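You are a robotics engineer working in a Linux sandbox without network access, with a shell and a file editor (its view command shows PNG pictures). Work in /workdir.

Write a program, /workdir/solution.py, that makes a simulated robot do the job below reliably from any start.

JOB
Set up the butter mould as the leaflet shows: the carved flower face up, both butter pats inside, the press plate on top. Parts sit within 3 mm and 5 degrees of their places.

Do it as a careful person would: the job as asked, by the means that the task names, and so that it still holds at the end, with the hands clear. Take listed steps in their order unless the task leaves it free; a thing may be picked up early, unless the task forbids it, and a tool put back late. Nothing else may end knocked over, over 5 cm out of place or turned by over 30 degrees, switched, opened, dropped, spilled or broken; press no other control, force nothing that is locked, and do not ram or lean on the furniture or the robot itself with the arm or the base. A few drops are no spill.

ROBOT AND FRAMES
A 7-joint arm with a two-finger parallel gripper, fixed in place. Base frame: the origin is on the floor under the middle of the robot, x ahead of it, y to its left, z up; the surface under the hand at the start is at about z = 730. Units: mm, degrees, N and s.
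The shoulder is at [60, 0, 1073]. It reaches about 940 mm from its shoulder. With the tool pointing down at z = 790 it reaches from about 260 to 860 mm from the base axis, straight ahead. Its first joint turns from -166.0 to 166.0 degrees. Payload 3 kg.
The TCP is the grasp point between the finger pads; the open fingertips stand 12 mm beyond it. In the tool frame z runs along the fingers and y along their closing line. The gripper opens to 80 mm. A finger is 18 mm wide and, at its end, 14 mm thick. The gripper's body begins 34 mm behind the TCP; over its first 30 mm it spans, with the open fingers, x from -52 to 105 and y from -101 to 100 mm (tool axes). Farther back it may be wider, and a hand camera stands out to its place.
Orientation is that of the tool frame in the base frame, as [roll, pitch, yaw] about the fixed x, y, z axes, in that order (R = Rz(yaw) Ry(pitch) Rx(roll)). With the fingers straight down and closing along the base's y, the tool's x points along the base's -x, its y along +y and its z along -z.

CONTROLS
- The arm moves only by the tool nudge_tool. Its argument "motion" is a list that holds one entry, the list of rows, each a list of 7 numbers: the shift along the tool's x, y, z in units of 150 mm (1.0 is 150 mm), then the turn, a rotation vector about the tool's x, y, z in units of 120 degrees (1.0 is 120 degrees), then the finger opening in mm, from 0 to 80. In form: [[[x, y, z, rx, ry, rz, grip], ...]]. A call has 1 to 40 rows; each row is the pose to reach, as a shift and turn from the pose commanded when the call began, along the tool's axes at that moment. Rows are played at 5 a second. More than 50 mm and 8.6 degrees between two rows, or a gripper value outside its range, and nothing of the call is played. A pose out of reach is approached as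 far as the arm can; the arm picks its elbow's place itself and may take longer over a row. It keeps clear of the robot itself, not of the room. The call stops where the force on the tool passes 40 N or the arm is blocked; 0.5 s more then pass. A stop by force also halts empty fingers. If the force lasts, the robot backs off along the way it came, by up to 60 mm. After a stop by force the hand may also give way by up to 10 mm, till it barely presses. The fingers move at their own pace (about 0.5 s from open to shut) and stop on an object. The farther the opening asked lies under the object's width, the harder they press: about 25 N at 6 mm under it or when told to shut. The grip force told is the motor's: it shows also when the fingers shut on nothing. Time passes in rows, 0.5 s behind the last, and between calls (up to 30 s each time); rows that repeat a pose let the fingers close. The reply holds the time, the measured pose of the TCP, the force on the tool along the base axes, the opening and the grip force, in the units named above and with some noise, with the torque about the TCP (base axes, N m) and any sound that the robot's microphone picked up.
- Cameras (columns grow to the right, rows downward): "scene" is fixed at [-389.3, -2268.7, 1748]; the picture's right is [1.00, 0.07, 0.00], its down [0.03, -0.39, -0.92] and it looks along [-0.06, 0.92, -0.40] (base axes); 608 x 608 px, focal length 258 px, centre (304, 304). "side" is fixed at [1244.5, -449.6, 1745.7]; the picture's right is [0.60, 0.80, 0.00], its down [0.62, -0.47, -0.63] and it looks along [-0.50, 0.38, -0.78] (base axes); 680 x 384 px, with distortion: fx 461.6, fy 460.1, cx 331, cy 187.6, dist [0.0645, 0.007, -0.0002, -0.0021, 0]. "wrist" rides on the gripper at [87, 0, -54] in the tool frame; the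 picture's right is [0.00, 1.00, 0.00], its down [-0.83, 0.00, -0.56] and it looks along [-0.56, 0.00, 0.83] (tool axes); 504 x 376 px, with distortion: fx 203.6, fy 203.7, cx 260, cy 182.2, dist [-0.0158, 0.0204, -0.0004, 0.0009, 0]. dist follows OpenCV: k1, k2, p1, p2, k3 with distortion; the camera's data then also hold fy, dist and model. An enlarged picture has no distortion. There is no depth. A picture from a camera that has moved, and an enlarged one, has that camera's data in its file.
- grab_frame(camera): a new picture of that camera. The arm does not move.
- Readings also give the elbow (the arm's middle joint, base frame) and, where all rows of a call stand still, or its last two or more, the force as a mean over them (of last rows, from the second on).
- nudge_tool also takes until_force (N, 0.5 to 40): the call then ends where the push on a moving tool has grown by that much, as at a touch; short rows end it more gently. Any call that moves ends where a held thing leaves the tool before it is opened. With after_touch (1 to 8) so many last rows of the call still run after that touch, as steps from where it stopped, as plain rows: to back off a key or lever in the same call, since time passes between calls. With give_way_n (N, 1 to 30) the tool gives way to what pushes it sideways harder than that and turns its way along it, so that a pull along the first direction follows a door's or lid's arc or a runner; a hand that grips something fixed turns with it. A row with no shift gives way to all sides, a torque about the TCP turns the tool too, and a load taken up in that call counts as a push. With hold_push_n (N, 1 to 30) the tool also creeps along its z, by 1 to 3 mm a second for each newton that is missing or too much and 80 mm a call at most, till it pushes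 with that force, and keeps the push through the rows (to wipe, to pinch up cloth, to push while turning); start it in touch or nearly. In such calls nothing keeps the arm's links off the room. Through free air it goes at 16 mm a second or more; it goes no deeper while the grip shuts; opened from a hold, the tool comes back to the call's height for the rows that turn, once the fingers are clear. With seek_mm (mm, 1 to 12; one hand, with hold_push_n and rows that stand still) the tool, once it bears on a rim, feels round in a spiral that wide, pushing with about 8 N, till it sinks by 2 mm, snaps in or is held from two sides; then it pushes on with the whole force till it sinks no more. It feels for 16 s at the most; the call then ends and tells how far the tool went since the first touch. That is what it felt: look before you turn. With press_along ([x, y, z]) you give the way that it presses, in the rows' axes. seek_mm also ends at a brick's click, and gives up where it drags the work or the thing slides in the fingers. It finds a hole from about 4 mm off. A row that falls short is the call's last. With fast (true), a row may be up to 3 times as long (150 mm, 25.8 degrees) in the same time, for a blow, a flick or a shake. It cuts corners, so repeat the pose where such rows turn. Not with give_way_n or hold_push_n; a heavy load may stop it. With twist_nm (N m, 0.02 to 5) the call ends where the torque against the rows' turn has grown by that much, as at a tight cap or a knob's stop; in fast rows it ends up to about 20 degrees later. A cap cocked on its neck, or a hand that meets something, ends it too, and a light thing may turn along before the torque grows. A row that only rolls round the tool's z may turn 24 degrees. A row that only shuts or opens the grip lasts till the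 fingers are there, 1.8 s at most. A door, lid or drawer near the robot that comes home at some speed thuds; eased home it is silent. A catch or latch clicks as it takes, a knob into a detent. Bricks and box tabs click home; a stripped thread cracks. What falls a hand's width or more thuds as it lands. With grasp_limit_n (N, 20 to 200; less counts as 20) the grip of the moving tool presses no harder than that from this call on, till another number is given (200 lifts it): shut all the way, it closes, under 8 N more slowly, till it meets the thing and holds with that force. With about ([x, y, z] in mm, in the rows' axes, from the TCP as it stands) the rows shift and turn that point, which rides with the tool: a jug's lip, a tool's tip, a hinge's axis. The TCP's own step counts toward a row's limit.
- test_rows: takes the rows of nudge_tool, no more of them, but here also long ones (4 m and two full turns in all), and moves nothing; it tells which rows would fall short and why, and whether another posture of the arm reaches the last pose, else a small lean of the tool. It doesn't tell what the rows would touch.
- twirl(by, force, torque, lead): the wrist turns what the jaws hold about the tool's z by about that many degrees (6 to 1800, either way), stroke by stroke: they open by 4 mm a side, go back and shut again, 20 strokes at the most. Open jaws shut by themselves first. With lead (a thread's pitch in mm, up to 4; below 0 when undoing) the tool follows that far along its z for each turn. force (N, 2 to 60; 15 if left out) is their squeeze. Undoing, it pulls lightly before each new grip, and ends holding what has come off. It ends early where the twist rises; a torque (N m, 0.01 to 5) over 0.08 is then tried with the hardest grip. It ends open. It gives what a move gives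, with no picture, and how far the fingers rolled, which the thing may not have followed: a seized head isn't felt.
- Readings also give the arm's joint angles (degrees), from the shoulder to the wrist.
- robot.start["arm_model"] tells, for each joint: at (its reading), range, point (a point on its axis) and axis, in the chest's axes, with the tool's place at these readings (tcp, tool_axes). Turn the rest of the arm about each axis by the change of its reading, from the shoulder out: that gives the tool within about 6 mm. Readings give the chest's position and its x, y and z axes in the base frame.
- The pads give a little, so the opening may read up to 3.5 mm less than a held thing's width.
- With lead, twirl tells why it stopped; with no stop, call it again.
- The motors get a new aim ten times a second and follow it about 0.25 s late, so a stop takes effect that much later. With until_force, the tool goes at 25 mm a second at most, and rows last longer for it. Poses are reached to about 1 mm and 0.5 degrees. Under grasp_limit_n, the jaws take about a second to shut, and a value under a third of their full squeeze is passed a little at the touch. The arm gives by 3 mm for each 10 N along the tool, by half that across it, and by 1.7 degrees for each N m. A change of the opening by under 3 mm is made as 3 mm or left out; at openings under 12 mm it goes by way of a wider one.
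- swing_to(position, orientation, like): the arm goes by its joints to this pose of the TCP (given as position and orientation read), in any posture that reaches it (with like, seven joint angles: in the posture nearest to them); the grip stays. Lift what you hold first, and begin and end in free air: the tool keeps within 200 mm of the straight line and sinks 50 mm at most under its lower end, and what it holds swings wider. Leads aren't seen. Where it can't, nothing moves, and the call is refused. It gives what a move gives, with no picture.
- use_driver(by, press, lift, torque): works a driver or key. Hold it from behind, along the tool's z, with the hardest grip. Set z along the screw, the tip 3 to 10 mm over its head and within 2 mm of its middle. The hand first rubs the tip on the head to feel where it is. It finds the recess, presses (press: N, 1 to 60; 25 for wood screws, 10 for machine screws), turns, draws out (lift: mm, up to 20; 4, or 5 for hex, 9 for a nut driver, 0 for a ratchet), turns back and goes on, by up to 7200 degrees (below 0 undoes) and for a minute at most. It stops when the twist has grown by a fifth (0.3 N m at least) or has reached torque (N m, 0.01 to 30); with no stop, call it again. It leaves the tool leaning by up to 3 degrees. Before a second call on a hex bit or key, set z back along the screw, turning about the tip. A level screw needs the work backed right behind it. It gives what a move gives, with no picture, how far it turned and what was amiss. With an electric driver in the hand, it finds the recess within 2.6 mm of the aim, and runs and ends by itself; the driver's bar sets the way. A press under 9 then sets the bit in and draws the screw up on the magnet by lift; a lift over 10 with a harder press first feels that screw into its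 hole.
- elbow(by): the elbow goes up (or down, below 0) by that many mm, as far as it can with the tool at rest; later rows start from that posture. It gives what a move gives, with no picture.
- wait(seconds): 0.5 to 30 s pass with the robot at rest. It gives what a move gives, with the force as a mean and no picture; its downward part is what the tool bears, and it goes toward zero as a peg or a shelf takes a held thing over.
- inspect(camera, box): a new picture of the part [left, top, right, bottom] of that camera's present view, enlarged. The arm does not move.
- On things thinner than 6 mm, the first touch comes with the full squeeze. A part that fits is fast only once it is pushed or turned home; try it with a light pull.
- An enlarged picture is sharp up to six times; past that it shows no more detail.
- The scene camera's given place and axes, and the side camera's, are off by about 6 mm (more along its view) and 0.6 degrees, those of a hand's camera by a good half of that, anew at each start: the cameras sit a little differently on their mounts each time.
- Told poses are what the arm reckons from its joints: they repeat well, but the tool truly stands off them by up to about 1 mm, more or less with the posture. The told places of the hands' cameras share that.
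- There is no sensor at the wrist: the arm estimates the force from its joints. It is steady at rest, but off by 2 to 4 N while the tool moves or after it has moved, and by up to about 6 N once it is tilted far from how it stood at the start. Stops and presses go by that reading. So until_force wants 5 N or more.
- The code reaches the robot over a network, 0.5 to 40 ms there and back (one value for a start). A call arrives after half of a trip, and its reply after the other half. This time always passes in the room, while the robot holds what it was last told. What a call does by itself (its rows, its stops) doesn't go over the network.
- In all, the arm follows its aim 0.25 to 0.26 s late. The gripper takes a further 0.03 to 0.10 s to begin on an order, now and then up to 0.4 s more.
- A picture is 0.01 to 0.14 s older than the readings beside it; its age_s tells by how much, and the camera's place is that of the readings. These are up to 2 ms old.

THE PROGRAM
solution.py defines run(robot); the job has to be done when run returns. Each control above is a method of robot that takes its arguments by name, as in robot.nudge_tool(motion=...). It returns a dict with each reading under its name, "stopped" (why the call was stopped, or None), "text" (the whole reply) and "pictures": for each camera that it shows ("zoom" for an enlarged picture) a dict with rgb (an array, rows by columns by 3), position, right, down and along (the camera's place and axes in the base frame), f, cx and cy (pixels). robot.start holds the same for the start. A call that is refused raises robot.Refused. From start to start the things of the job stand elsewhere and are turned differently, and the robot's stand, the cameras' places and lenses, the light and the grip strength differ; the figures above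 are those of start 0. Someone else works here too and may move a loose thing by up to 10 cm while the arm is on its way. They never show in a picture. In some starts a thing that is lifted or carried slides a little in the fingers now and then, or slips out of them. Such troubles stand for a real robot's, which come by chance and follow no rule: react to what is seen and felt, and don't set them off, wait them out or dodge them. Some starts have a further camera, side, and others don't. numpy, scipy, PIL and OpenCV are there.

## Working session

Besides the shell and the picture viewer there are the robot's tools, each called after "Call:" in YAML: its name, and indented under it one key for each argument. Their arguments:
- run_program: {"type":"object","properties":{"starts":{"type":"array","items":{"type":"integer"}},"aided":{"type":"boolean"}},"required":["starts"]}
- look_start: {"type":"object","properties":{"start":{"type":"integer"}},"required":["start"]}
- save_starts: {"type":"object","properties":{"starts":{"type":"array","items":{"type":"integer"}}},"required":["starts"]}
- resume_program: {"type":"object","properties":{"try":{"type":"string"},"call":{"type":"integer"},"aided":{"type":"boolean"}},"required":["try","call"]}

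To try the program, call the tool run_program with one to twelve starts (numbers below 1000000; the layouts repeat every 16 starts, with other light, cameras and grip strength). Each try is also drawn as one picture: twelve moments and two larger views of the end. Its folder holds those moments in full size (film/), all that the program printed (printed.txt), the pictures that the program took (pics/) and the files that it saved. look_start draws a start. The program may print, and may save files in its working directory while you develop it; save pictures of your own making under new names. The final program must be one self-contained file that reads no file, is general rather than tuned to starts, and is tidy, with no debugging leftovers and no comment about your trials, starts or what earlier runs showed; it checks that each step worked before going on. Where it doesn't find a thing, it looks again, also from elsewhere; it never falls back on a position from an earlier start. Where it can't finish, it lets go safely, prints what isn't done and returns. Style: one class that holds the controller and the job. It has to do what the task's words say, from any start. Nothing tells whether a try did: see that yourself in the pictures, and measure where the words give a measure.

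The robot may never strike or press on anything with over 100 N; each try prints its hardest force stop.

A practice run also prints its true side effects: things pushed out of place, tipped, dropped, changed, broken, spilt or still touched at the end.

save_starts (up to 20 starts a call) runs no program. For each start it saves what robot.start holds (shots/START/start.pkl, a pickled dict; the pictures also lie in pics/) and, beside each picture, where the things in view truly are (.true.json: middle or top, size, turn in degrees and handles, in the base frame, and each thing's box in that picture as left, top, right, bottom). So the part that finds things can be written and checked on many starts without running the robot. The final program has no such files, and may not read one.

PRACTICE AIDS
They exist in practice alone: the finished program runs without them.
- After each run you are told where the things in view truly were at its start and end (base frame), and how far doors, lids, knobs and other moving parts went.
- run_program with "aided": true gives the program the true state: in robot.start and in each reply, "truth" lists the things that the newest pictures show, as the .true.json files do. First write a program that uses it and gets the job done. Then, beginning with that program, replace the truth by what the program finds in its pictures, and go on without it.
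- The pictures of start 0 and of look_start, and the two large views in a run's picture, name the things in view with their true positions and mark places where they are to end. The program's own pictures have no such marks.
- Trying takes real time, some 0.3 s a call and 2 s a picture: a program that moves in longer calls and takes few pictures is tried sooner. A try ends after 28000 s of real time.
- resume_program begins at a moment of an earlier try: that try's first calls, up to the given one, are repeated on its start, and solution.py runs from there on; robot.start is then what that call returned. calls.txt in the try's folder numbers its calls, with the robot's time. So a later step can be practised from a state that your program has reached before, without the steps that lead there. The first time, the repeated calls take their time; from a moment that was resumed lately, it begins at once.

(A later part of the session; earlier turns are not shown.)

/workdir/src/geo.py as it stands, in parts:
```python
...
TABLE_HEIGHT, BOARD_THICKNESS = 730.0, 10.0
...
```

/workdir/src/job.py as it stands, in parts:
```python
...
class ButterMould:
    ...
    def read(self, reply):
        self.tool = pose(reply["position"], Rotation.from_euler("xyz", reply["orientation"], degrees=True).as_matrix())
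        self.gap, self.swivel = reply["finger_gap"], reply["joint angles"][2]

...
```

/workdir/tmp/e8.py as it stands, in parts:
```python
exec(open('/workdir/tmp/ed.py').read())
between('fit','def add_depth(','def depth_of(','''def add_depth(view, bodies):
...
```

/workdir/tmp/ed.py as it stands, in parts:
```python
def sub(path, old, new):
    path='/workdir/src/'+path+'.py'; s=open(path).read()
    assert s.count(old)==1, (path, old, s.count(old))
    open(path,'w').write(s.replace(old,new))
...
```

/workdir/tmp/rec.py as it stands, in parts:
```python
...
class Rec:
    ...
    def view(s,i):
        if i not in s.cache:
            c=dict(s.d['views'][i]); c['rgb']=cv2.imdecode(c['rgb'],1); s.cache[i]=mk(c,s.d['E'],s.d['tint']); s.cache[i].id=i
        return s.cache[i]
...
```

```bash
cd /workdir && cat src/dev.py; cat tmp/ed.py tmp/lib.py tmp/rec.py tmp/st.py tmp/brief.sh; cat tmp/t34.py tmp/t35.py
```

```text
# ================================================================ development logging
import pickle, time, traceback
np.set_printoptions(precision=2, suppress=True, linewidth=220)
_log = open("log.txt", "w")
_rec = dict(views=[], fits=[])
def LOG(*a):
    print(*a, file=_log, flush=True)
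_names = {id(v): k for k, v in SHAPES.items()}
_names.update({id(SOLE): "sole", id(LEAFLET): "leaflet", id(LEAFLET_ZONE): "zone", id(WORK_BOARD): "board"})
_fit = fit
_job = None
def rel(T):
    return to_step(inverse(_job.sole.pose) @ T) if _job.sole else to_step(T)
def fit(views, shape, expected, spread, bodies, frame=None):
    r = _fit(views, shape, expected, spread, bodies, frame)
    ids = [v.id for v in views]
    name = _names.get(id(shape), "mould")
    _rec["fits"].append(dict(views=ids, name=name, pose=r.pose.copy(), expected=expected.copy(), support=r.support, spread=spread,
                             shape=dict(vars(shape)) if name == "mould" and len(_rec["fits"]) < 3000 else None,
                             frame=frame, bodies=[(_names.get(id(b.shape)), b.pose.copy()) for b in bodies]))
    LOG(f"      fit#{len(_rec['fits'])-1}", name, "v", ids if len(ids) < 5 else f"{ids[0]}..{ids[-1]}", *([] if name == "mould" else [rel(r.pose)]), "d", to_step(inverse(expected) @ r.pose), f"s={r.support:.2f} e={r.error:.2f} n={r.points}")
    return r
def _wrap(name, show):
    f = getattr(ButterMould, name)
    def g(self, *a, **k):
        if name not in ("plan", "misfit", "see_work"):
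            LOG(f"> {name}", *[x if isinstance(x, (str, int, float)) else getattr(x, "kind", "") for x in a], f"t={self.time:.0f} call={_calls[0]} cpu={time.process_time() - _t0:.0f}")
        try:
            r = f(self, *a, **k)
        except Exception as e:
            LOG(f"! {name}: {e!r}")
            raise
        t = show and show(self, a, r)
        if t: LOG(f"< {name}", t)
        return r
    setattr(ButterMould, name, g)
def _plan(p):
    return "none" if not p else f"cost={p.cost:.2f} grip={to_step(p.grip @ pose(rotation=DOWN))} w={p.width} open={p.opening} rel={p.release} target={rel(p.target)}"
for _n, _s in dict(find_mould=lambda s, a, r: f"{to_step(s.sole.pose)} E={to_step(s.mount_error)} tint={s.sole_tint} board={rel(s.board.pose)}",
                   survey=lambda s, a, r: "".join(f"\n   {p.kind} {rel(p.pose)} seat={p.seat} racked={p.racked}" for p in s.parts),
                   discover=lambda s, a, r: f"{r}" + (f" {rel(s.parts[-1].pose)} s={s.parts[-1].support:.2f} c={s.parts[-1].colour:.2f}" if r else ""),
                   plan=lambda s, a, r: _plan(r), pick=lambda s, a, r: f"gap={s.gap} at {to_step(a[0].pose)}", insert=lambda s, a, r: f"held at {rel(s.tool @ s.grip)}",
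                   see_work=lambda s, a, r: f"seat {None if r is None else rel(r)} grip {to_step(inverse(s.grip) @ pose(rotation=DOWN))}",
                   lower=lambda s, a, r: f"{r} {rel(s.tool @ s.grip)}", misfit=lambda s, a, r: f"{a[0].kind} {r}" if r[0] < 15 else "",
                   let_go=None, advance=None, build=None, make_way=None, carry_aside=lambda s, a, r: f"{r}", slide=lambda s, a, r: f"{r} {rel(a[0].pose)}",
                   set_down=None, free_hand=None, check_mould=None, seek_mould=None, check_placed=None).items():
    _wrap(_n, _s)
_read = ButterMould.read
def read(self, reply):
    _read(self, reply); self.time = reply["time"]; self.reply = reply
ButterMould.read = read
_play = ButterMould.play
def play(self, path, **limits):
    try:
        return _play(self, path, **limits)
    finally:
        r = self.reply; p = posture(self.tool, self.shoulder)
        LOG("    play", len(path), *[k[0] for k in limits], rel(self.tool)[:3], "err", to_step(inverse(path[-1]) @ self.tool)[:3], f"gap={self.gap} g={r['grasp_force']} F={r['contact_force']} str={p.stretch:.0f} J={[round(j) for j in r['joint angles']]}", (r["stopped"] or "")[:60],
            *[l[:100] for l in r["text"].split("\n") if any(w in l for w in ("sound", "heard", "thud", "reach", "microphone"))])
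ButterMould.play = play
_view_of = ButterMould.view_of
def view_of(self, picture):
    v = _view_of(self, picture); v.id = len(_rec["views"])
    d = dict(picture); d["rgb"] = cv2.imencode(".png", d["rgb"])[1]
    _rec["views"].append(dict(d, tool=self.tool, gap=self.gap, joints=self.reply["joint angles"]))
    return v
ButterMould.view_of = view_of
_calls = [0]
def _counted(robot):
    def count(f):
        def g(**k):
            _calls[0] += 1
            return f(**k)
        return g
    return Record(start=robot.start, Refused=robot.Refused, **{n: count(getattr(robot, n)) for n in ("nudge_tool", "inspect", "elbow", "wait")})
_build = ButterMould.build
def build(self, near):
    _rec.setdefault("states", {})[_calls[0]] = pickle.dumps({k: v for k, v in vars(self).items() if k not in ("robot", "reply")})
    return _build(self, near)
ButterMould.build = build
_t0 = time.process_time()
def run(robot):
    global _job, PATIENCE
    PATIENCE = 9
    _job = ButterMould(_counted(robot))
    try:
        _job.work()
    except Exception as e:
        LOG(traceback.format_exc()); print("CRASHED", repr(e))
    _rec.update(E=_job.mount_error, tint=_job.sole_tint, sole=_job.sole and _job.sole.pose, mount=_job.mount, board=_job.board and _job.board.pose)
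    pickle.dump(_rec, open("rec.pkl", "wb"))
    print("views", len(_rec["views"]), f"cpu {time.process_time() - _t0:.0f}")
# forced drops, for practising the recovery
DROPS = {}
_cross = ButterMould.cross
def cross(self, target):
    if not self.held or self.held.kind not in DROPS or _dropped.get(self.held.kind):
        return _cross(self, target)
    rng = np.random.default_rng(int(abs(self.shoulder.sum() * 1e3 + self.robot.start["pictures"]["wrist"]["f"] * 1e3 + self.sole.pose[0, 3] * 100)) + len(_dropped))
    _dropped[self.held.kind] = True
    if rng.random() > DROPS[self.held.kind]:
        return _cross(self, target)
    way = route(self.aim, target, self.shoulder, 12)
    mid = way[int(rng.uniform(0.25, 0.9) * len(way))]
    _cross(self, shift(z=max(target[2, 3] - mid[2, 3], 0)) @ mid)
    self.move(self.aim @ turn("x", rng.uniform(-18, 18)) @ turn("y", rng.uniform(-8, 8)))
    part, self.held = self.held, None
    self.set_opening(80.0)
    self.lose(part, "was dropped for practice")
_dropped = {}
ButterMould.cross = cross
def sub(path, old, new):
    path='/workdir/src/'+path+'.py'; s=open(path).read()
    assert s.count(old)==1, (path, old, s.count(old))
    open(path,'w').write(s.replace(old,new))
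def between(path, start, end, new):
    path='/workdir/src/'+path+'.py'; s=open(path).read()
    assert s.count(start)==1, (path, start, s.count(start))
    i=s.index(start); j=s.index(end,i+len(start)) if end else len(s)
    open(path,'w').write(s[:i]+new+s[j:])
import sys,time,pickle; sys.path[:0]=['/workdir/tmp']
for _f in ('geo','fit','plan'):
    try: exec(compile(open(f'/workdir/src/{_f}.py').read(),f'/workdir/src/{_f}.py','exec'))
    except FileNotFoundError: pass
from data import views as loadviews
from show import mont
from truth import things, sole as truesole
np.set_printoptions(precision=2,suppress=True,linewidth=200)
def mk(c,E=np.eye(4),ref=0):
    told=camera_pose(c); rgb=c['rgb'].astype(np.float32)
    b=hand_boxes(c['gap'],np.zeros(3))[:-1]+[[-1.5],[1.5]]
    l=np.log(cv2.GaussianBlur(rgb,(0,0),1.2)+4)
    return Record(told=told,camera=told@E,f=c['f'],centre=np.array([c['cx'],c['cy']])-.5,rgb=c['rgb'],name=c.get('name'),
       hand=Record(pose=c['tool'],shape=Record(boxes=b,bounds=np.array([b[:,0].min(0),b[:,1].max(0)]))),
       image=cv2.GaussianBlur(rgb,(0,0),0.9),tints=np.dstack([l[...,0]+l[...,2]-2*l[...,1],l[...,2]-l[...,0],l[...,1]])-np.float32(ref))
def draw(v,items,bodies=(),im=None,col=(0,255,0)):
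    im=v.rgb.copy() if im is None else im
    for b in items:
        l=outline(v,b.shape,b.pose,b.pose,[o for o in bodies if o is not b])
        for a in l.pixels: cv2.circle(im,tuple(int(x*8) for x in a),6,col,-1,cv2.LINE_AA,3)
    return im
KIND={'carved flower plate':'flower','grooved side board':'side','dark end board':'end','red clamp':'clamp','butter pat':'pat','knobbed press plate':'press','butter mould sole':'sole'}
def trueparts(s):
    out=[]
    for t in things(s):
        if t['name'] in KIND:
            k=KIND[t['name']]; out.append((k,shift(*t['centre'])@turn('z',t['yaw'])@shift(z=-t['size'][2]/2),t['tilt']))
    return out
exec(open('/workdir/tmp/lib.py').read())
ALL=dict(SHAPES,sole=SOLE,leaflet=LEAFLET,zone=LEAFLET_ZONE,board=WORK_BOARD)
class Rec:
        s.d=pickle.load(open(f'/workdir/runs/{path}/rec.pkl','rb')); s.fits=s.d['fits']; s.cache={}
        if int(path[:3])<=25: t=s.d['tint']; s.d['tint']=np.float32([t[0]+t[1],t[1]-t[0],t[2]])
    def view(s,i):
        if i not in s.cache:
            c=dict(s.d['views'][i]); c['rgb']=cv2.imdecode(c['rgb'],1); s.cache[i]=mk(c,s.d['E'],s.d['tint']); s.cache[i].id=i
        return s.cache[i]
    def shape(s,k): f=s.fits[k]; return Record(**f['shape']) if f.get('shape') else ALL[f['name']]
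    def bodies(s,k): return [Record(shape=ALL[n],pose=p,name=n) for n,p in s.fits[k]['bodies']]
    def showfit(s,k,which='pose',others=False):
        f=s.fits[k]; out=[]
        for i in f['views'][-3:]:
            v=s.view(i); im=draw(v,[Record(shape=s.shape(k),pose=f[which])],s.bodies(k))
            if others: im=draw(v,[b for b in s.bodies(k) if b.name not in('zone','board','leaflet')],s.bodies(k)+[Record(shape=s.shape(k),pose=f[which])],im,(255,0,255))
            out.append(im)
        return out
if __name__=='__main__':
    r=Rec(sys.argv[1]); ims=[]
    for a in sys.argv[3:]:
        if a[0]=='v': ims.append(r.view(int(a[1:])).rgb)
        elif a[0]=='e': ims+=r.showfit(int(a[1:]),'expected')
        elif a[0]=='o': ims+=r.showfit(int(a[1:]),'pose',True)
        else: ims+=r.showfit(int(a))
    mont([i[::-1,::-1] for i in ims],int(sys.argv[2]),'/workdir/tmp/a.png')
exec(open('/workdir/tmp/rec.py').read().split("if __name__")[0])
exec(compile(open('/workdir/src/job.py').read(),'/workdir/src/job.py','exec'))
def state(run,call=None):
    b=Rec(run); S=b.d['states']; call=max(S) if call is None else call
    J=ButterMould.__new__(ButterMould); vars(J).update(pickle.loads(S[call]))
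    for p in J.parts: p.shape=SHAPES[p.kind]
    return b,J
#!/bin/bash
grep -v "^    play\|^      fit" /workdir/runs/$1/log.txt | cut -c1-${2:-170} | grep -v "^> discover\|^< plan\|^> let_go\|^> lower\|^> insert\|^> pick\|^< insert\|^! advance\|^! build"
# initial survey, offline
exec(open('/workdir/tmp/st.py').read())
import os
for run in sys.argv[1:]:
    r=Rec(run); s=int(run.split('start')[1])
    S=r.d['sole']; k=[i for i,f in enumerate(r.fits) if f['name']=='board'][0]; B=r.fits[k]['pose']
    first=max(r.fits[k]['views'])+1; V=[r.view(i) for i in range(first,first+9)]
    bodies=[Record(shape=WORK_BOARD,pose=B),Record(shape=LEAFLET_ZONE,pose=B@LEAFLET_PLACE),*r.bodies(k)]
    tp=trueparts(s); bodies+=[Record(shape=SHAPES[kk],pose=T) for kk,T,_ in tp if kk in('side','end')]
    t=time.time(); out=[]
    for kind in('pat','pat','clamp','clamp','flower','press'):
        for v in V: add_depth(v,bodies)
        G=silhouettes(SHAPES[kind],V,[evidence(kind,v,None) for v in V],B,False)
        f=identify(kind,V,G,(6,6,4,3,3,6),bodies)
        if not f: out.append(kind+' NONE %d'%len(G)); continue
        bodies.append(f); e=min([np.linalg.norm(middle_of(f)-carry(T,f.shape.middle)) for kk,T,_ in tp if kk==kind],default=-1)
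        g=min(np.linalg.norm(middle_of(f)-carry(T,f.shape.middle)) for T in G)
        out.append('%s %.0f/%.1f s%.2f c%.1f%s'%(kind[:2],g,e,f.support,f.colour,' BAD' if e>3 else ''))
    print(run[4:],' | '.join(out),'%.0fs'%(time.time()-t),flush=True)
exec(open('/workdir/tmp/st.py').read())
run,kind=sys.argv[1:3]
r=Rec(run); s=int(run.split('start')[1])
k=[i for i,f in enumerate(r.fits) if f['name']=='board'][0]; B=r.fits[k]['pose']
first=max(r.fits[k]['views'])+1; V=[r.view(i) for i in range(first,first+9)]
bodies=[Record(shape=WORK_BOARD,pose=B),Record(shape=LEAFLET_ZONE,pose=B@LEAFLET_PLACE),*r.bodies(k)]
tp=trueparts(s); bodies+=[Record(shape=SHAPES[kk],pose=T) for kk,T,_ in tp if kk in('side','end')]
for kk,T,_ in tp:
    if kk==kind: print('true',to_step(inverse(B)@T))
for n in range(2 if kind in('pat','clamp') else 1):
    t=time.time()
    for v in V: add_depth(v,bodies)
    t1=time.time(); M=[evidence(kind,v,None) for v in V]; G=silhouettes(SHAPES[kind],V,M,B,False); t2=time.time()
    print(np.array([to_step(inverse(B)@g)[[0,1,2,5]] for g in G]).round().astype(int).tolist())
    f=identify(kind,V,G,(6,6,4,3,3,6),bodies); print(f and to_step(inverse(B)@f.pose),'%.1f %.1f %.1f'%(t1-t,t2-t1,time.time()-t2))
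    if f: bodies.append(f)
```

```bash
cd /workdir && diff old/src_025/fit.py src/fit.py | head -150; ls runs | tail -30; ls tmp
```

```text
276,299c276,362
< def sightings(kind, views, board, bodies):
<     """The places on and round the work board where a kind's colour shows, the likeliest first."""
<     cell, size = 6.0, np.ptp(SHAPES[kind].bounds, axis=0).max()
<     xs, ys, zs = np.arange(-540, 600, cell), np.arange(-380, 230, cell), (6, 24, 42, 76, 108)
<     points = carry(board, lattice(xs, ys, zs))
<     match, count = np.ones(len(points)), np.zeros(len(points), int)
<     for view in views:
<         like = likeness(view.tints, COLOURS[kind])
<         if kind in PALE_WOOD:
<             scale = view.f / (view.camera[2, 3] - board[2, 3])
<             wide, narrow = (np.ones([int(length * scale)] * 2, np.uint8) for length in (100, 36))
<             standing_out = cv2.morphologyEx(view.tints[..., 2], cv2.MORPH_TOPHAT, wide)
<             like *= np.clip(standing_out / 0.1 - 1.4, 0, 1)
<             like = cv2.morphologyEx(like, cv2.MORPH_CLOSE, narrow)
<         shown = visible(view, points, bodies)
<         match[shown] = np.minimum(match[shown], values_at(view, like, points[shown]))
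<         count += shown & (unit(view.camera[:3, 3] - points)[:, 2] > 0.65)
<     match = (match * np.array([0, 0.3, 1])[count.clip(0, 2)]).reshape(len(xs), len(ys), -1).max(2)
<     density = cv2.GaussianBlur(match, (0, 0), 0.3 * size / cell) - 0.6 * cv2.GaussianBlur(match, (0, 0), size / cell)
<     plan, places = lattice(xs, ys), []
<     while len(places) < 5 and density.max() > 0.02:
<         places.append(plan[density.argmax()])
<         density[(np.linalg.norm(plan - places[-1], axis=1) < 0.5 * size).reshape(density.shape)] = 0
<     return [carry(board, [x, y, 0]) for x, y in places]
---
> def add_depth(view, bodies):
>     """Notes in a view which point of the known bodies or the table each pixel should show, and its depth."""
>     size, eye = view.image.shape[:2], view.camera[:3, 3]
>     rays = (lattice(*map(range, size))[:, ::-1] - view.centre) / view.f @ view.camera[:3, :2].T + view.camera[:3, 2]
>     rays = rays.reshape(*size, 3).astype(np.float32)
>     sparse = rays[::2, ::2]
>     depth = (eye[2] - TABLE_HEIGHT) / np.maximum(-sparse[..., 2], 0.05)
>     for body in [*bodies, view.hand]:
>         back = inverse(body.pose)
>         start, ways = carry(back, eye), sparse @ back[:3, :3].T
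>         near = np.less(*ray_spans(start, ways, body.shape.bounds[None]))[..., 0]
>         enter, leave = ray_spans(start, ways[near], body.shape.boxes)
>         depth[near] = np.minimum(depth[near], np.where((enter < leave) & (enter > 0), enter, np.inf).min(1))
>     view.depth = cv2.resize(depth.astype(np.float32), size[::-1], interpolation=cv2.INTER_NEAREST)
>     view.points = eye + view.depth[..., None] * rays
> 
> 
> def depth_of(view, points):
>     return (points - view.camera[:3, 3]) @ view.camera[:3, 2]
> 
> 
> def evidence(kind, view, earlier):
>     """For each pixel, from -1 to 1, whether it shows a part of a kind that is not yet known.
> 
>     That is told by colour, and by what has changed wherever an earlier view shows the same surface.
>     """
>     like = likeness(view.tints, COLOURS[kind])
>     if kind in PALE_WOOD:
>         window = np.ones([int(100 * view.f / (view.camera[2, 3] - TABLE_HEIGHT))] * 2, np.uint8)
>         like *= np.clip(cv2.morphologyEx(view.tints[..., 2], cv2.MORPH_TOPHAT, window) / 0.1 - 1.4, 0, 1)
>     if earlier is None:
>         return 1.4 * like - 0.4
>     pixels = project(earlier, view.points)
>     same = np.abs(sample(earlier.depth, pixels) - depth_of(earlier, view.points)) < 6
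>     change = np.linalg.norm(view.tints - sample(earlier.tints, pixels), axis=-1)
>     change = cv2.morphologyEx(np.clip(change / 0.15 - 0.8, 0, 1), cv2.MORPH_OPEN, np.ones((3, 3), np.uint8))
>     return np.where(same, 1.7 * change * likeness(view.tints, COLOURS[kind] + IN_SHADE) - 0.7, 1.4 * like - 0.4)
> 
> 
> def marked(view, image, points):
>     """An image's values at a 2-D array of points; zero where its view can't show them."""
>     pixels = project(view, points)
>     return sample(image, pixels) * (depth_of(view, points) < sample(view.depth, pixels) + 3)
> 
> 
> def coverage(shape, frames, views, maps):
>     """How well a shape's silhouette covers maps of evidence, for each of many frames at its middle."""
>     some = np.random.default_rng(0).choice(len(shape.skin), 100)
>     turns = frames[:, :3, :3].swapaxes(1, 2)
>     points, normals = (shape.skin[some] - shape.middle) @ turns + frames[:, None, :3, 3], shape.normals[some] @ turns
>     facing = (dot(normals, unit(view.camera[:3, 3] - points))[..., 0].clip(0) for view in views)
>     return sum((share * marked(view, image, points)).mean(1) for share, view, image in zip(facing, views, maps))
> 
> 
> def scattered(frames, count, spread, random):
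>     """Each of some frames, followed by frames that are shifted and turned from it at random, count in all."""
>     steps = (random.normal(size=(len(frames), count, 6)) * spread * (np.arange(count) > 0)[:, None]).reshape(-1, 6)
>     frames = frames.repeat(count, 0)
>     frames[:, :3, :3] = Rotation.from_rotvec(steps[:, 3:], degrees=True).as_matrix() @ frames[:, :3, :3]
>     frames[:, :3, 3] += steps[:, :3]
>     return frames
> 
> 
> def leaders(frames, scores, count):
>     """The frames with the best scores, but only a third of them from about one place while others are left."""
>     best = frames[np.argsort(-scores)[:1500]]
>     near = np.linalg.norm(best[:, None, :3, 3] - best[:, :3, 3], axis=-1) < 45
>     return best[np.argsort(np.tril(near, -1).sum(1) >= count / 3, kind="stable")[:count]]
> 
> 
> def silhouettes(shape, views, maps, board, fallen):
>     """Poses round those in which a shape, upright on the board unless fallen, best covers maps of evidence."""
>     random = np.random.default_rng(0)
>     low, high = (0, 135) if fallen else (shape.middle[2] - BOARD_THICKNESS, shape.middle[2])
>     middles = carry(board, random.uniform((-540, -380, low), (600, 230, high), (400, 500, 3)))
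>     votes = sum(marked(view, cv2.blur(image, (7, 7)), middles).clip(-0.2) for view, image in zip(views, maps))
>     odds = votes.clip(1e-3).ravel() ** 2
>     frames = np.array([pose(middle) for middle in random.choice(middles.reshape(-1, 3), 1000, p=odds / odds.sum())])
>     freedom = np.array([1, 1, 1, 2, 2, 2] if fallen else [1, 1, 0.2, 0, 0, 2])
>     frames = scattered(frames, 16, freedom * (3, 3, 3, 60, 60, 60), random)
>     scores = coverage(shape, frames, views, maps)
>     for count, width in ((60, 9), (60, 7), (50, 5), (40, 4), (30, 3), (20, 2), (15, 1.5)):
>         frames = scattered(leaders(frames, scores, count), 50, freedom * width, random)
>         scores = coverage(shape, frames, views, maps)
>         best = scores.reshape(count, 50).argmax(1) + 50 * np.arange(count)
>         frames, scores = frames[best], scores[best]
>     return scattered(frames[scores > 0.03], 10, freedom * (4, 4, 4, 6, 6, 12), random) @ pose(-shape.middle)
013_start7
014_start10
015_start7
016_start7
017_start10
017_start4
017_start6
017_start7
018_start12
018_start18
018_start26
018_start5
019_start12
020_start12
021_start12
022_start12
023_start11
023_start14
023_start4
023_start8
023_start9
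024_start10
024_start14
024_start2
024_start4
024_start9
025_start16
025_start17
025_start19
025_start22
a.png
b.png
base.py
brief.sh
cal0.pkl
cal10.pkl
cal13.pkl
cal2.pkl
cal3.pkl
cal6.pkl
col.pkl
data.py
dims.py
drop.py
e1.py
e2.py
e3.py
e4.py
e5.py
e6.py
e7.py
e8.py
ed.py
exp_pat.py
fit_old.py
g.py
geo_old.py
h1.txt
h2.txt
lib.py
m_side0.png
m_side1.png
m_wrist0.png
m_wrist1.png
mont.py
o1.txt
o2.txt
rec.py
rect.py
show.py
st.py
t1.py
t10.py
t11.py
t12.py
t13.py
t14.py
t15.py
t16.py
t17.py
t18.py
t19.py
t2.py
t20.py
t21.py
t22.py
t23.py
t24.py
t3.py
t30.py
t31.py
t32.py
t33.py
t34.py
t35.py
t4.py
t5.py
t6.py
t7.py
t8.py
t9.py
t9a.txt
t9b.txt
truth.py
```

```bash
cd /workdir && export OMP_NUM_THREADS=1; python3 tmp/t34.py 024_start4 024_start14 024_start9 024_start10 024_start2 025_start16
```

```text
start4 pa 3/0.8 s1.00 c1.0 | pa 4/0.9 s1.00 c1.0 | cl 5/1.3 s0.93 c1.0 | clamp NONE 150 | fl 3/0.7 s0.96 c0.9 | pr 1/1.1 s0.92 c1.0 50s
start14 pa 5/1.2 s1.00 c1.0 | pa 3/0.3 s1.00 c1.0 | cl 3/0.4 s0.99 c1.0 | clamp NONE 150 | fl 2/0.9 s0.96 c1.0 | pr 6/1.2 s0.91 c1.0 51s
start9 pa 7/2.8 s1.00 c1.0 | pa 5/2.3 s0.97 c1.0 | cl 3/2.6 s0.92 c1.0 | clamp NONE 150 | fl 1/2.4 s0.94 c1.0 | pr 1/3.0 s0.86 c1.0 BAD 53s
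start10 pa 3/2.2 s0.99 c1.0 | pa 9/1.6 s0.99 c1.0 | cl 5/1.7 s0.98 c1.0 | clamp NONE 150 | fl 4/1.2 s0.95 c1.0 | pr 5/0.6 s0.94 c1.0 51s
start2 pa 4/0.9 s1.00 c1.0 | pa 3/1.1 s1.00 c1.0 | cl 3/1.0 s0.97 c1.0 | clamp NONE 150 | fl 2/0.9 s0.94 c1.0 | pr 6/1.9 s0.96 c1.0 51s
start16 pa 6/1.3 s0.98 c1.0 | pa 5/1.9 s0.96 c1.0 | cl 2/1.2 s0.90 c1.0 | cl 3/0.9 s0.87 c1.0 | fl 2/2.1 s0.86 c1.0 | pr 6/1.8 s0.85 c1.0 52s
```

```bash
cd /workdir && for r in runs/0*; do if grep -q "slipped out" $r/log.txt 2>/dev/null; then echo "== $r"; grep -B7 -m3 "^! [a-z_]*: RuntimeError('the [a-z ]* slipped" $r/log.txt | grep "play\|^> \|^! " | cut -c1-150 | uniq | head -14; fi; done 2>/dev/null | head -120
```

```text
== runs/017_start10
    play 4 [-254.16   93.08  133.29] err [0.36 0.32 0.41] gap=35.7 g=0.0 F=[-0.1, 2.4, 0.2] str=677 J=[16, 54, 17, 66, -16, 62, -56] 
    play 13 u [-255.22   93.86   66.49] err [-1.16 -0.05 -0.23] gap=35.7 g=0.0 F=[0.5, 1.9, 0.9] str=679 J=[17, 60, 16, 65, -17, 56, -56] 
    play 4 [-254.22   94.25   66.39] err [ 0.19 -0.43 -0.06] gap=12.0 g=30.1 F=[0.5, 1.3, 0.4] str=679 J=[16, 61, 16, 65, -17, 57, -56] 
    play 5 [-254.11   93.86   84.49] err [ 0.23  0.1  -0.14] gap=12.0 g=29.8 F=[1.4, 0.5, -3.8] str=678 J=[16, 59, 16, 66, -17, 58, -56] 
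> insert  1 t=175 call=98 cpu=32
    play 16 [-254.15   94.19  144.39] err [-254.19 -130.67   16.48] gap=3.4 g=0.1 F=[0.9, 0.6, -1.2] str=677 J=[16, 53, 17, 66, -16, 62, -56] stopped 
! insert: RuntimeError('the side board slipped out of the fingers')
! advance: RuntimeError('the side board slipped out of the fingers')
! build: RuntimeError('the side board slipped out of the fingers')
== runs/023_start8
    play 4 [ 183.64 -168.82   87.81] err [0.14 0.39 0.29] gap=72.6 g=0.1 F=[-1.5, -0.5, -1.0] str=408 J=[36, 17, 3, 138, -2, 25, -45] 
    play 11 u [ 183.17 -168.4    31.02] err [0.17 0.01 0.07] gap=72.6 g=0.1 F=[-1.3, 0.0, 0.2] str=418 J=[36, 26, 2, 136, -3, 18, -44] 
    play 4 [ 183.17 -168.54   31.12] err [ 0.23  0.1  -0.05] gap=47.5 g=5.8 F=[-1.4, 0.0, -0.1] str=416 J=[36, 26, 2, 137, -3, 17, -44] 
    play 5 [ 183.25 -168.61   49.02] err [0.26 0.06 0.06] gap=45.6 g=0.0 F=[-1.4, -0.9, -2.4] str=412 J=[36, 23, 3, 138, -3, 19, -44] stopped in row 6
! pick: RuntimeError('the butter pat slipped out of the fingers')
! advance: RuntimeError('the butter pat slipped out of the fingers')
! build: RuntimeError('the butter pat slipped out of the fingers')
== runs/024_start10
    play 4 [-317.73  -65.12  123.3 ] err [-0.15  0.07 -0.13] gap=34.4 g=0.1 F=[0.0, 1.1, -0.5] str=576 J=[40, 35, -2, 101, 2, 45, 36] 
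    play 14 u [-317.53  -63.41   45.2 ] err [-0.21 -0.12  0.28] gap=34.4 g=0.0 F=[0.7, 0.6, 1.3] str=582 J=[40, 43, -2, 99, 2, 38, 36] 
    play 4 [-317.53  -63.41   45.2 ] err [-0.14 -0.08  0.19] gap=10.0 g=25.7 F=[0.5, 0.8, 1.2] str=582 J=[40, 43, -2, 99, 2, 38, 36] 
    play 5 [-317.73  -63.78   63.3 ] err [0.2  0.14 0.04] gap=10.0 g=26.2 F=[1.3, 1.3, -1.7] str=580 J=[40, 41, -2, 100, 2, 39, 36] 
> insert  0 t=324 call=177 cpu=48
    play 20 [-317.52  -63.66  133.7 ] err [ 63.73 377.02  34.01] gap=2.5 g=0.0 F=[0.2, 1.0, -1.8] str=577 J=[40, 34, -2, 101, 2, 46, 36] stopped in ro
! insert: RuntimeError('the end board slipped out of the fingers')
! advance: RuntimeError('the end board slipped out of the fingers')
! build: RuntimeError('the end board slipped out of the fingers')
== runs/024_start14
    play 4 [187.3  104.52  70.05] err [-0.33  0.17 -0.17] gap=80.0 g=0.1 F=[-0.1, -0.1, 1.0] str=675 J=[45, 58, -1, 68, 1, 54, -65] 
    play 11 u [187.8  104.9   14.35] err [-0.21 -0.22 -0.15] gap=80.0 g=0.0 F=[-1.3, 0.5, 0.3] str=684 J=[45, 65, -1, 63, 1, 52, -65] 
    play 4 [187.8  104.9   14.35] err [-0.15 -0.15 -0.11] gap=53.4 g=27.9 F=[-1.3, 0.7, 0.2] str=684 J=[45, 65, -1, 63, 1, 52, -65] 
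    play 5 [187.94 104.19  32.15] err [0.34 0.47 0.12] gap=53.4 g=28.0 F=[-0.7, -0.3, -0.9] str=680 J=[45, 62, 0, 65, 1, 53, -65] 
> insert  0 t=357 call=186 cpu=68
    play 11 [175.71  96.59  85.65] err [147.91 -96.59  -0.03] gap=46.4 g=0.0 F=[-0.9, 0.6, -0.2] str=667 J=[47, 55, -2, 71, 2, 54, -66] stopped in row
! insert: RuntimeError('the flower plate slipped out of the fingers')
! advance: RuntimeError('the flower plate slipped out of the fingers')
! build: RuntimeError('the flower plate slipped out of the fingers')
== runs/024_start4
    play 4 [269.67 -64.63  98.08] err [ 0.35  0.28 -0.1 ] gap=72.9 g=0.0 F=[-0.9, 0.4, 1.2] str=551 J=[-17, 34, 5, 107, -4, 39, -2] 
    play 11 u [269.75 -64.73  41.28] err [ 0.58  0.16 -0.21] gap=72.9 g=0.1 F=[1.1, 0.1, 0.8] str=557 J=[-16, 41, 4, 106, -5, 34, -2] 
    play 4 [269.75 -64.73  41.28] err [ 0.4   0.11 -0.15] gap=47.5 g=6.0 F=[0.7, 0.1, 0.5] str=557 J=[-16, 41, 4, 106, -5, 34, -2] 
    play 5 [270.13 -64.1   59.08] err [-0.36 -0.25  0.1 ] gap=47.5 g=6.5 F=[-1.0, 0.7, -1.5] str=555 J=[-16, 38, 5, 106, -5, 36, -2] 
> insert  0 t=545 call=270 cpu=62
    play 16 [234.87 -54.98 170.41] err [  54.43 -208.39    0.39] gap=45.9 g=0.0 F=[-1.2, 0.3, -1.5] str=556 J=[-14, 27, 6, 106, -4, 48, 0] stopped in 
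! insert: RuntimeError('the butter pat slipped out of the fingers')
! advance: RuntimeError('the butter pat slipped out of the fingers')
! build: RuntimeError('the butter pat slipped out of the fingers')
```

```bash
cd /workdir && export OMP_NUM_THREADS=1; cat > tmp/e9.py <<'E'
exec(open('/workdir/tmp/ed.py').read())
sub('fit','''    if earlier is None:
        return 1.4 * like - 0.4
''','''    bare = (view.points[..., 2] < TABLE_HEIGHT + BOARD_THICKNESS + 5).astype(np.uint8)
    by_colour = (1.4 * like - 0.4) * cv2.erode(bare, np.ones((7, 7), np.uint8))
    if earlier is None:
        return by_colour
''')
sub('fit',"- 0.7, 1.4 * like - 0.4)","- 0.7, by_colour)")
E
python3 tmp/e9.py; (python3 tmp/t34.py 024_start4 024_start14 024_start9 024_start10 024_start2 025_start16 025_start17 025_start19 > tmp/o1.txt &  python3 tmp/t34.py 025_start22 023_start11 023_start8 018_start12 018_start18 018_start26 018_start5 017_start6 017_start7 > tmp/o2.txt; wait); cat tmp/o1.txt tmp/o2.txt
```

```text
start4 pa 2/0.8 s1.00 c1.0 | pa 2/0.9 s1.00 c1.0 | cl 3/1.3 s0.93 c1.0 | cl 2/1.6 s0.96 c1.0 | fl 3/0.7 s0.96 c0.9 | pr 2/1.1 s0.92 c1.0 49s
start14 pa 4/1.2 s1.00 c1.0 | pa 3/0.3 s1.00 c1.0 | cl 4/0.4 s0.99 c1.0 | cl 1/1.1 s0.87 c1.0 | fl 5/0.9 s0.96 c1.0 | pr 6/0.7 s0.93 c1.0 51s
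start9 pa 6/2.8 s1.00 c1.0 | pa 5/2.6 s0.97 c1.0 | cl 2/2.5 s0.93 c1.0 | cl 5/2.7 s0.94 c1.0 | fl 3/2.4 s0.94 c1.0 | pr 0/3.0 s0.85 c1.0 51s
start10 pa 4/2.2 s0.99 c1.0 | pa 7/1.6 s0.99 c1.0 | cl 5/1.7 s0.98 c1.0 | cl 1/0.9 s0.91 c1.0 | fl 1/1.2 s0.95 c1.0 | pr 5/0.7 s0.94 c1.0 50s
start2 pa 3/1.1 s1.00 c1.0 | pa 4/0.7 s1.00 c1.0 | cl 2/1.0 s0.97 c1.0 | cl 2/2.3 s0.93 c1.0 | fl 2/0.9 s0.94 c1.0 | pr 7/1.9 s0.96 c1.0 49s
start16 pa 8/1.3 s0.98 c1.0 | pa 3/2.0 s0.97 c1.0 | cl 2/1.2 s0.90 c1.0 | cl 2/0.8 s0.87 c1.0 | fl 1/2.1 s0.85 c1.0 | pr 3/1.8 s0.86 c1.0 51s
start17 pa 4/1.9 s1.00 c1.0 | pa 4/1.8 s1.00 c1.0 | cl 2/1.4 s0.95 c1.0 | cl 2/1.9 s0.92 c1.0 | fl 3/1.8 s0.96 c0.9 | pr 1/1.4 s0.95 c1.0 50s
start19 pa 4/2.3 s0.97 c1.0 | pa 5/1.6 s0.94 c1.0 | cl 5/2.2 s0.86 c1.0 | cl 3/2.1 s0.89 c1.0 | fl 3/1.8 s0.95 c1.0 | pr 4/2.5 s0.92 c1.0 50s
start22 pa 7/0.7 s1.00 c1.0 | pa 7/0.7 s0.99 c1.0 | cl 2/0.6 s0.97 c1.0 | cl 6/0.5 s0.97 c1.0 | fl 1/0.2 s0.97 c0.9 | pr 4/3.8 s0.93 c1.0 BAD 50s
start11 pa 3/2.2 s1.00 c1.0 | pa 6/1.7 s1.00 c1.0 | cl 4/1.8 s0.95 c1.0 | cl 4/1.8 s0.94 c1.0 | fl 5/0.7 s0.95 c1.0 | pr 4/3.4 s0.93 c1.0 BAD 51s
start8 pa 2/2.7 s0.99 c1.0 | pa 4/2.3 s1.00 c1.0 | cl 4/2.1 s0.97 c1.0 | cl 3/1.4 s0.96 c1.0 | fl 4/1.2 s0.92 c0.9 | pr 1/1.0 s0.95 c1.0 49s
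start12 pa 5/1.2 s1.00 c1.0 | pa 4/1.4 s0.98 c1.0 | cl 3/1.3 s0.94 c1.0 | cl 1/1.5 s0.88 c1.0 | fl 6/1.2 s0.97 c0.9 | pr 3/0.8 s0.95 c1.0 52s
start18 pa 3/1.5 s1.00 c1.0 | pa 4/1.2 s1.00 c1.0 | cl 3/1.0 s0.96 c1.0 | cl 2/2.9 s0.90 c1.0 | fl 1/0.4 s0.92 c1.0 | pr 8/0.7 s0.92 c1.0 49s
start26 pa 4/0.6 s0.99 c1.0 | pa 3/1.0 s1.00 c1.0 | cl 5/0.9 s0.95 c1.0 | cl 1/0.8 s0.94 c1.0 | fl 1/1.6 s0.96 c0.9 | pr 2/1.8 s0.94 c1.0 49s
start5 pa 6/2.6 s1.00 c1.0 | pa 1/2.9 s0.99 c1.0 | cl 3/2.7 s0.91 c1.0 | cl 1/3.6 s0.92 c1.0 BAD | fl 4/2.9 s0.96 c1.0 | pr 6/3.7 s0.90 c1.0 BAD 52s
start6 pa 9/1.0 s1.00 c1.0 | pa 4/0.6 s1.00 c1.0 | cl 4/0.7 s0.97 c1.0 | cl 6/1.1 s0.95 c1.0 | fl 3/0.7 s0.96 c0.9 | pr 2/4.7 s0.92 c1.0 BAD 50s
start7 pa 2/1.0 s1.00 c1.0 | pa 6/0.7 s1.00 c1.0 | cl 2/1.0 s0.96 c1.0 | cl 2/0.5 s0.96 c1.0 | fl 2/0.3 s0.96 c1.0 | pr 2/1.1 s0.94 c1.0 46s
```

```bash
cd /workdir && export OMP_NUM_THREADS=1; grep -n "by_colour" src/fit.py; for r in 017_start6 025_start22 023_start11; do python3 tmp/t35.py $r press | grep -v "^\[\["; done; grep -h "^   press" runs/017_start6/log.txt runs/025_start22/log.txt | head
```

```text
307:    by_colour = (1.4 * like - 0.4) * cv2.erode(bare, np.ones((7, 7), np.uint8))
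309:        return by_colour
314:    return np.where(same, 1.7 * change * likeness(view.tints, COLOURS[kind] + IN_SHADE) - 0.7, by_colour)
true [386.88  52.01   0.16  -0.01  -0.01 150.86]
None 0.4 3.3 4.6
true [384.93  53.38   0.27   0.    -0.   151.06]
None 0.4 3.1 4.6
true [384.89  46.8   -0.81   0.     0.   -25.11]
None 0.4 3.2 4.5
   press [379.28  62.61   0.62  13.21   0.48 150.76] seat=None racked=False
   press [379.65  63.38   0.94  13.46   0.65 150.88] seat=None racked=False
   press [379.82  63.24   0.21  13.73   1.65 150.95] seat=None racked=False
   press [380.03  62.95   0.14  13.84   1.59 150.91] seat=None racked=False
   press [380.25  62.49   0.01  13.87   1.58 150.85] seat=None racked=False
   press [380.03  62.55  -0.14  13.89   1.58 150.86] seat=None racked=False
   press [380.05  62.7    0.53  13.8    1.55 150.88] seat=None racked=False
   press [380.04  62.43   0.36  13.82   1.57 150.85] seat=None racked=False
   press [380.2   62.45   0.19  13.81   1.6  150.84] seat=None racked=False
   press [379.93  63.75   0.34  13.74   1.71 150.94] seat=None racked=False
```

```bash
cd /workdir && for s in 16 17 19 22; do echo "=== $s"; bash tmp/brief.sh 025_start$s 150 | sed -n '/dropped for practice/,$p' | head -24; done; cat tmp/t33.py; cat tmp/truth.py
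```

```text
=== 16
! insert: RuntimeError('the end board was dropped for practice')
> build  t=278 call=145 cpu=48
> check_mould t=278 call=145 cpu=48
< misfit side [0.61 0.37]
< misfit side [0.82 0.68]
> survey  t=292 call=155 cpu=50
< discover True [-125.78  -20.08    4.7   127.19    0.88 -127.01] s=0.96 c=0.87
< survey 
   side [ -0. -34.  20.   0.   0.  -0.] seat=1 racked=False
   side [  0.  34.  20.   0.  -0. 180.] seat=0 racked=False
   end [-317.75  -66.03    2.01    0.28    0.11    0.16] seat=None racked=True
   pat [285.63 -86.26   0.28   0.22  -0.05 -17.51] seat=None racked=False
   pat [ 182.71   -1.17    0.86   -6.93   -1.69 -140.44] seat=None racked=False
   clamp [380.25 -81.26  -5.4   -5.29   3.66 -41.93] seat=None racked=False
   clamp [ 233.81 -157.61  -10.08    0.23    0.05  -66.98] seat=None racked=False
   flower [  0.   0.  30.   0.  -0. 180.] seat=0 racked=False
   press [340.71  75.23   0.62   0.13  -0.22  75.82] seat=None racked=False
   end [-125.78  -20.08    4.7   127.19    0.88 -127.01] seat=None racked=False
> advance end t=311 call=166 cpu=56
< pick gap=10.0 at [685.86 356.54 741.78  -0.01   0.   -90.5 ]
< see_work seat [59.55  0.15 30.    0.   -0.    1.18] grip [-0.84 -0.35 44.08  0.8  -0.79 90.24]
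< see_work seat [59.54  0.16 30.   -0.   -0.    1.26] grip [-0.29 -3.65 47.94  3.39 -2.98 89.85]
< see_work seat [59.67  0.18 30.   -0.   -0.    1.18] grip [-0.2  -3.81 48.41  2.83 -2.06 89.83]
< see_work seat [59.2   0.15 30.   -0.    0.    0.6 ] grip [-0.45 -3.62 46.7   2.27 -1.88 90.01]
=== 17
! insert: RuntimeError('the end board was dropped for practice')
> build  t=283 call=148 cpu=41
> check_mould t=283 call=148 cpu=41
< misfit side [5.96 9.01]
< misfit side [5.56 9.15]
< misfit flower [0.5  0.98]
> survey  t=297 call=157 cpu=44
< discover True [-271.51   67.21    8.85    3.73   89.6     3.4 ] s=0.86 c=0.42
< survey 
   side [  0.84 -33.68  20.64   9.38  -0.4    0.01] seat=None racked=False
   side [ -0.13  32.87  20.72  -0.14  14.99 179.3 ] seat=None racked=False
   end [-262.2   -65.7     1.77   -0.04   -0.03    0.12] seat=None racked=True
   pat [172.91   6.19  -0.07  -0.02  -0.07 116.46] seat=None racked=False
   pat [185.87 -71.05   0.09  -0.07  -0.06 175.45] seat=None racked=False
   clamp [ 284.18 -144.     -4.77    5.1    -4.34  -66.01] seat=None racked=False
   clamp [385.98  14.66  -4.32   0.63   8.79 163.6 ] seat=None racked=False
   flower [ 0.  0. 30. -0. -0. -0.] seat=0 racked=False
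   press [361.43 136.53  -0.28   0.03  -0.07  32.29] seat=None racked=False
   end [-271.51   67.21    8.85    3.73   89.6     3.4 ] seat=None racked=False
> advance side t=316 call=167 cpu=103
! pick: RuntimeError('the hand met something on its way to the side board')
> free_hand t=352 call=171 cpu=109
> build  t=355 call=173 cpu=109
> check_mould t=355 call=173 cpu=109
=== 19
! insert: RuntimeError('the end board was dropped for practice')
> build  t=282 call=151 cpu=43
> check_mould t=282 call=151 cpu=43
< misfit side [0.57 0.27]
< misfit side [0.99 0.76]
> survey  t=296 call=161 cpu=45
< discover True [-175.88  133.32   27.19  -43.2    83.63  -39.74] s=0.93 c=0.79
< survey 
   side [  0. -34.  20.   0.  -0.   0.] seat=1 racked=False
   side [  0.  34.  20.  -0.  -0. 180.] seat=0 racked=False
   end [-261.81  -66.64    1.2     0.07   -0.01    0.7 ] seat=None racked=True
   pat [ 204.16 -159.87   -9.76    0.1     0.07  -99.56] seat=None racked=False
   pat [220.     5.69   0.35  -0.04  -0.16 179.94] seat=None racked=False
   clamp [349.82 -49.59   0.06   0.1   -0.02   0.03] seat=None racked=False
   clamp [230.36 -57.66   0.1    0.07  -0.09  85.59] seat=None racked=False
   flower [ 0.  0. 30.  0. -0.  0.] seat=0 racked=False
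   press [350.85 145.1   -0.43  -0.05  -0.16 176.17] seat=None racked=False
   end [-175.88  133.32   27.19  -43.2    83.63  -39.74] seat=None racked=False
> advance end t=314 call=171 cpu=95
< pick gap=10.0 at [234.85 662.19 741.48  -0.01   0.   -45.02]
< see_work seat [59.71  0.29 30.    0.   -0.   -0.35] grip [ 0.33 -0.31 44.29  0.66 -0.38 90.07]
< see_work seat [59.75  0.25 30.   -0.   -0.   -0.28] grip [ 0.3  -0.76 44.44  1.   -0.58 90.16]
< see_work seat [59.64  0.31 30.    0.   -0.   -0.31] grip [ 0.21 -1.08 45.05  1.33 -0.62 90.09]
< see_work seat [59.17  0.18 30.   -0.   -0.   -0.35] grip [-0.06 -1.57 45.42  1.58 -0.77 90.07]
=== 22
! insert: RuntimeError('the end board was dropped for practice')
> build  t=267 call=145 cpu=41
> check_mould t=267 call=145 cpu=41
< misfit side [5.71 9.95]
< misfit side [5.62 9.79]
< misfit flower [0. 0.]
> survey  t=300 call=166 cpu=46
< discover False
< discover True [-33.69  -1.79  19.43  10.83  17.28  89.42] s=0.72 c=0.51
< discover False
< discover False
< discover False
< misfit flower [0.4  0.26]
< discover True [-0. -0. 30. -0. -0. -0.] s=0.85 c=0.59
< discover False
< discover False
< survey 
   side [ -0.35 -32.74  20.78   9.92  -0.19  -0.06] seat=None racked=False
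   side [  0.55  33.11  20.72  -0.2   14.88 179.33] seat=None racked=False
   end [-261.63  -65.11    1.16   -0.03   -0.03    0.45] seat=None racked=True
   pat [210.4  -81.16  -0.28  -0.04   0.01 100.82] seat=None racked=False
   pat [ 220.42    6.04   -0.38    0.03   -0.05 -179.87] seat=None racked=False
   clamp [332.68 -29.08  -0.36  -0.04   0.01  88.51] seat=None racked=False
   clamp [ 295.8  -111.86   -4.48   -2.06    7.74 -152.19] seat=None racked=False
exec(open('/workdir/tmp/st.py').read())
ims=[]
for run,vs,at in(('025_start17',(39,40,41),(-20,0)),('025_start22',(39,40,41),(-15,0)),('025_start19',(43,44,45),(-150,-105))):
    b=Rec(run); call=sorted(b.d['states'])[1]; b,J=state(run,call); V=[b.view(i) for i in vs]
    t=time.time(); G=ways_to_lie(SHAPES['end'],carry(J.sole.pose,[*at,0]),FALLEN+LEANING[:12],J.ground())
    S=shortlist(V,SHAPES['end'],G,(9,9,5,6,6,6),J.bodies())
    F=[fit(V,SHAPES['end'],g,(3,3,3,3,3,3),J.bodies()) for g in S]
    for f in F: print(run,len(G),to_step(inverse(J.sole.pose)@f.pose@pose(f.shape.middle)),'%.2f %.2f %d'%(f.support,f.error,f.points),'%.0fs'%(time.time()-t))
    ims+=[draw(v,[F[0]],J.bodies()) for v in V]
mont([cv2.resize(i[::-1,::-1],None,fx=.8,fy=.8,interpolation=cv2.INTER_AREA) for i in ims],3,'/workdir/tmp/a.png')
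import json,numpy as np
def things(i):
    T={}
    for cam in ['side','wrist','scene']:
        for t in json.load(open(f'/workdir/shots/{i%16}/pics/000_{cam}.true.json'))['things']:
            T[(t['name'],tuple(t['centre']))]=t
    return list(T.values())
def sole(i):
    b=[t for t in things(i) if 'side' in t['name']]; c=np.mean([t['centre'] for t in b],0); a=np.radians(b[0]['yaw'])
    X=np.array([np.cos(a),np.sin(a),0]);Y=np.array([-np.sin(a),np.cos(a),0]); p=c+255*X-65*Y; p[2]=740
    q=np.round((np.array([p@X,p@Y]))/1)
    return p,b[0]['yaw']
```

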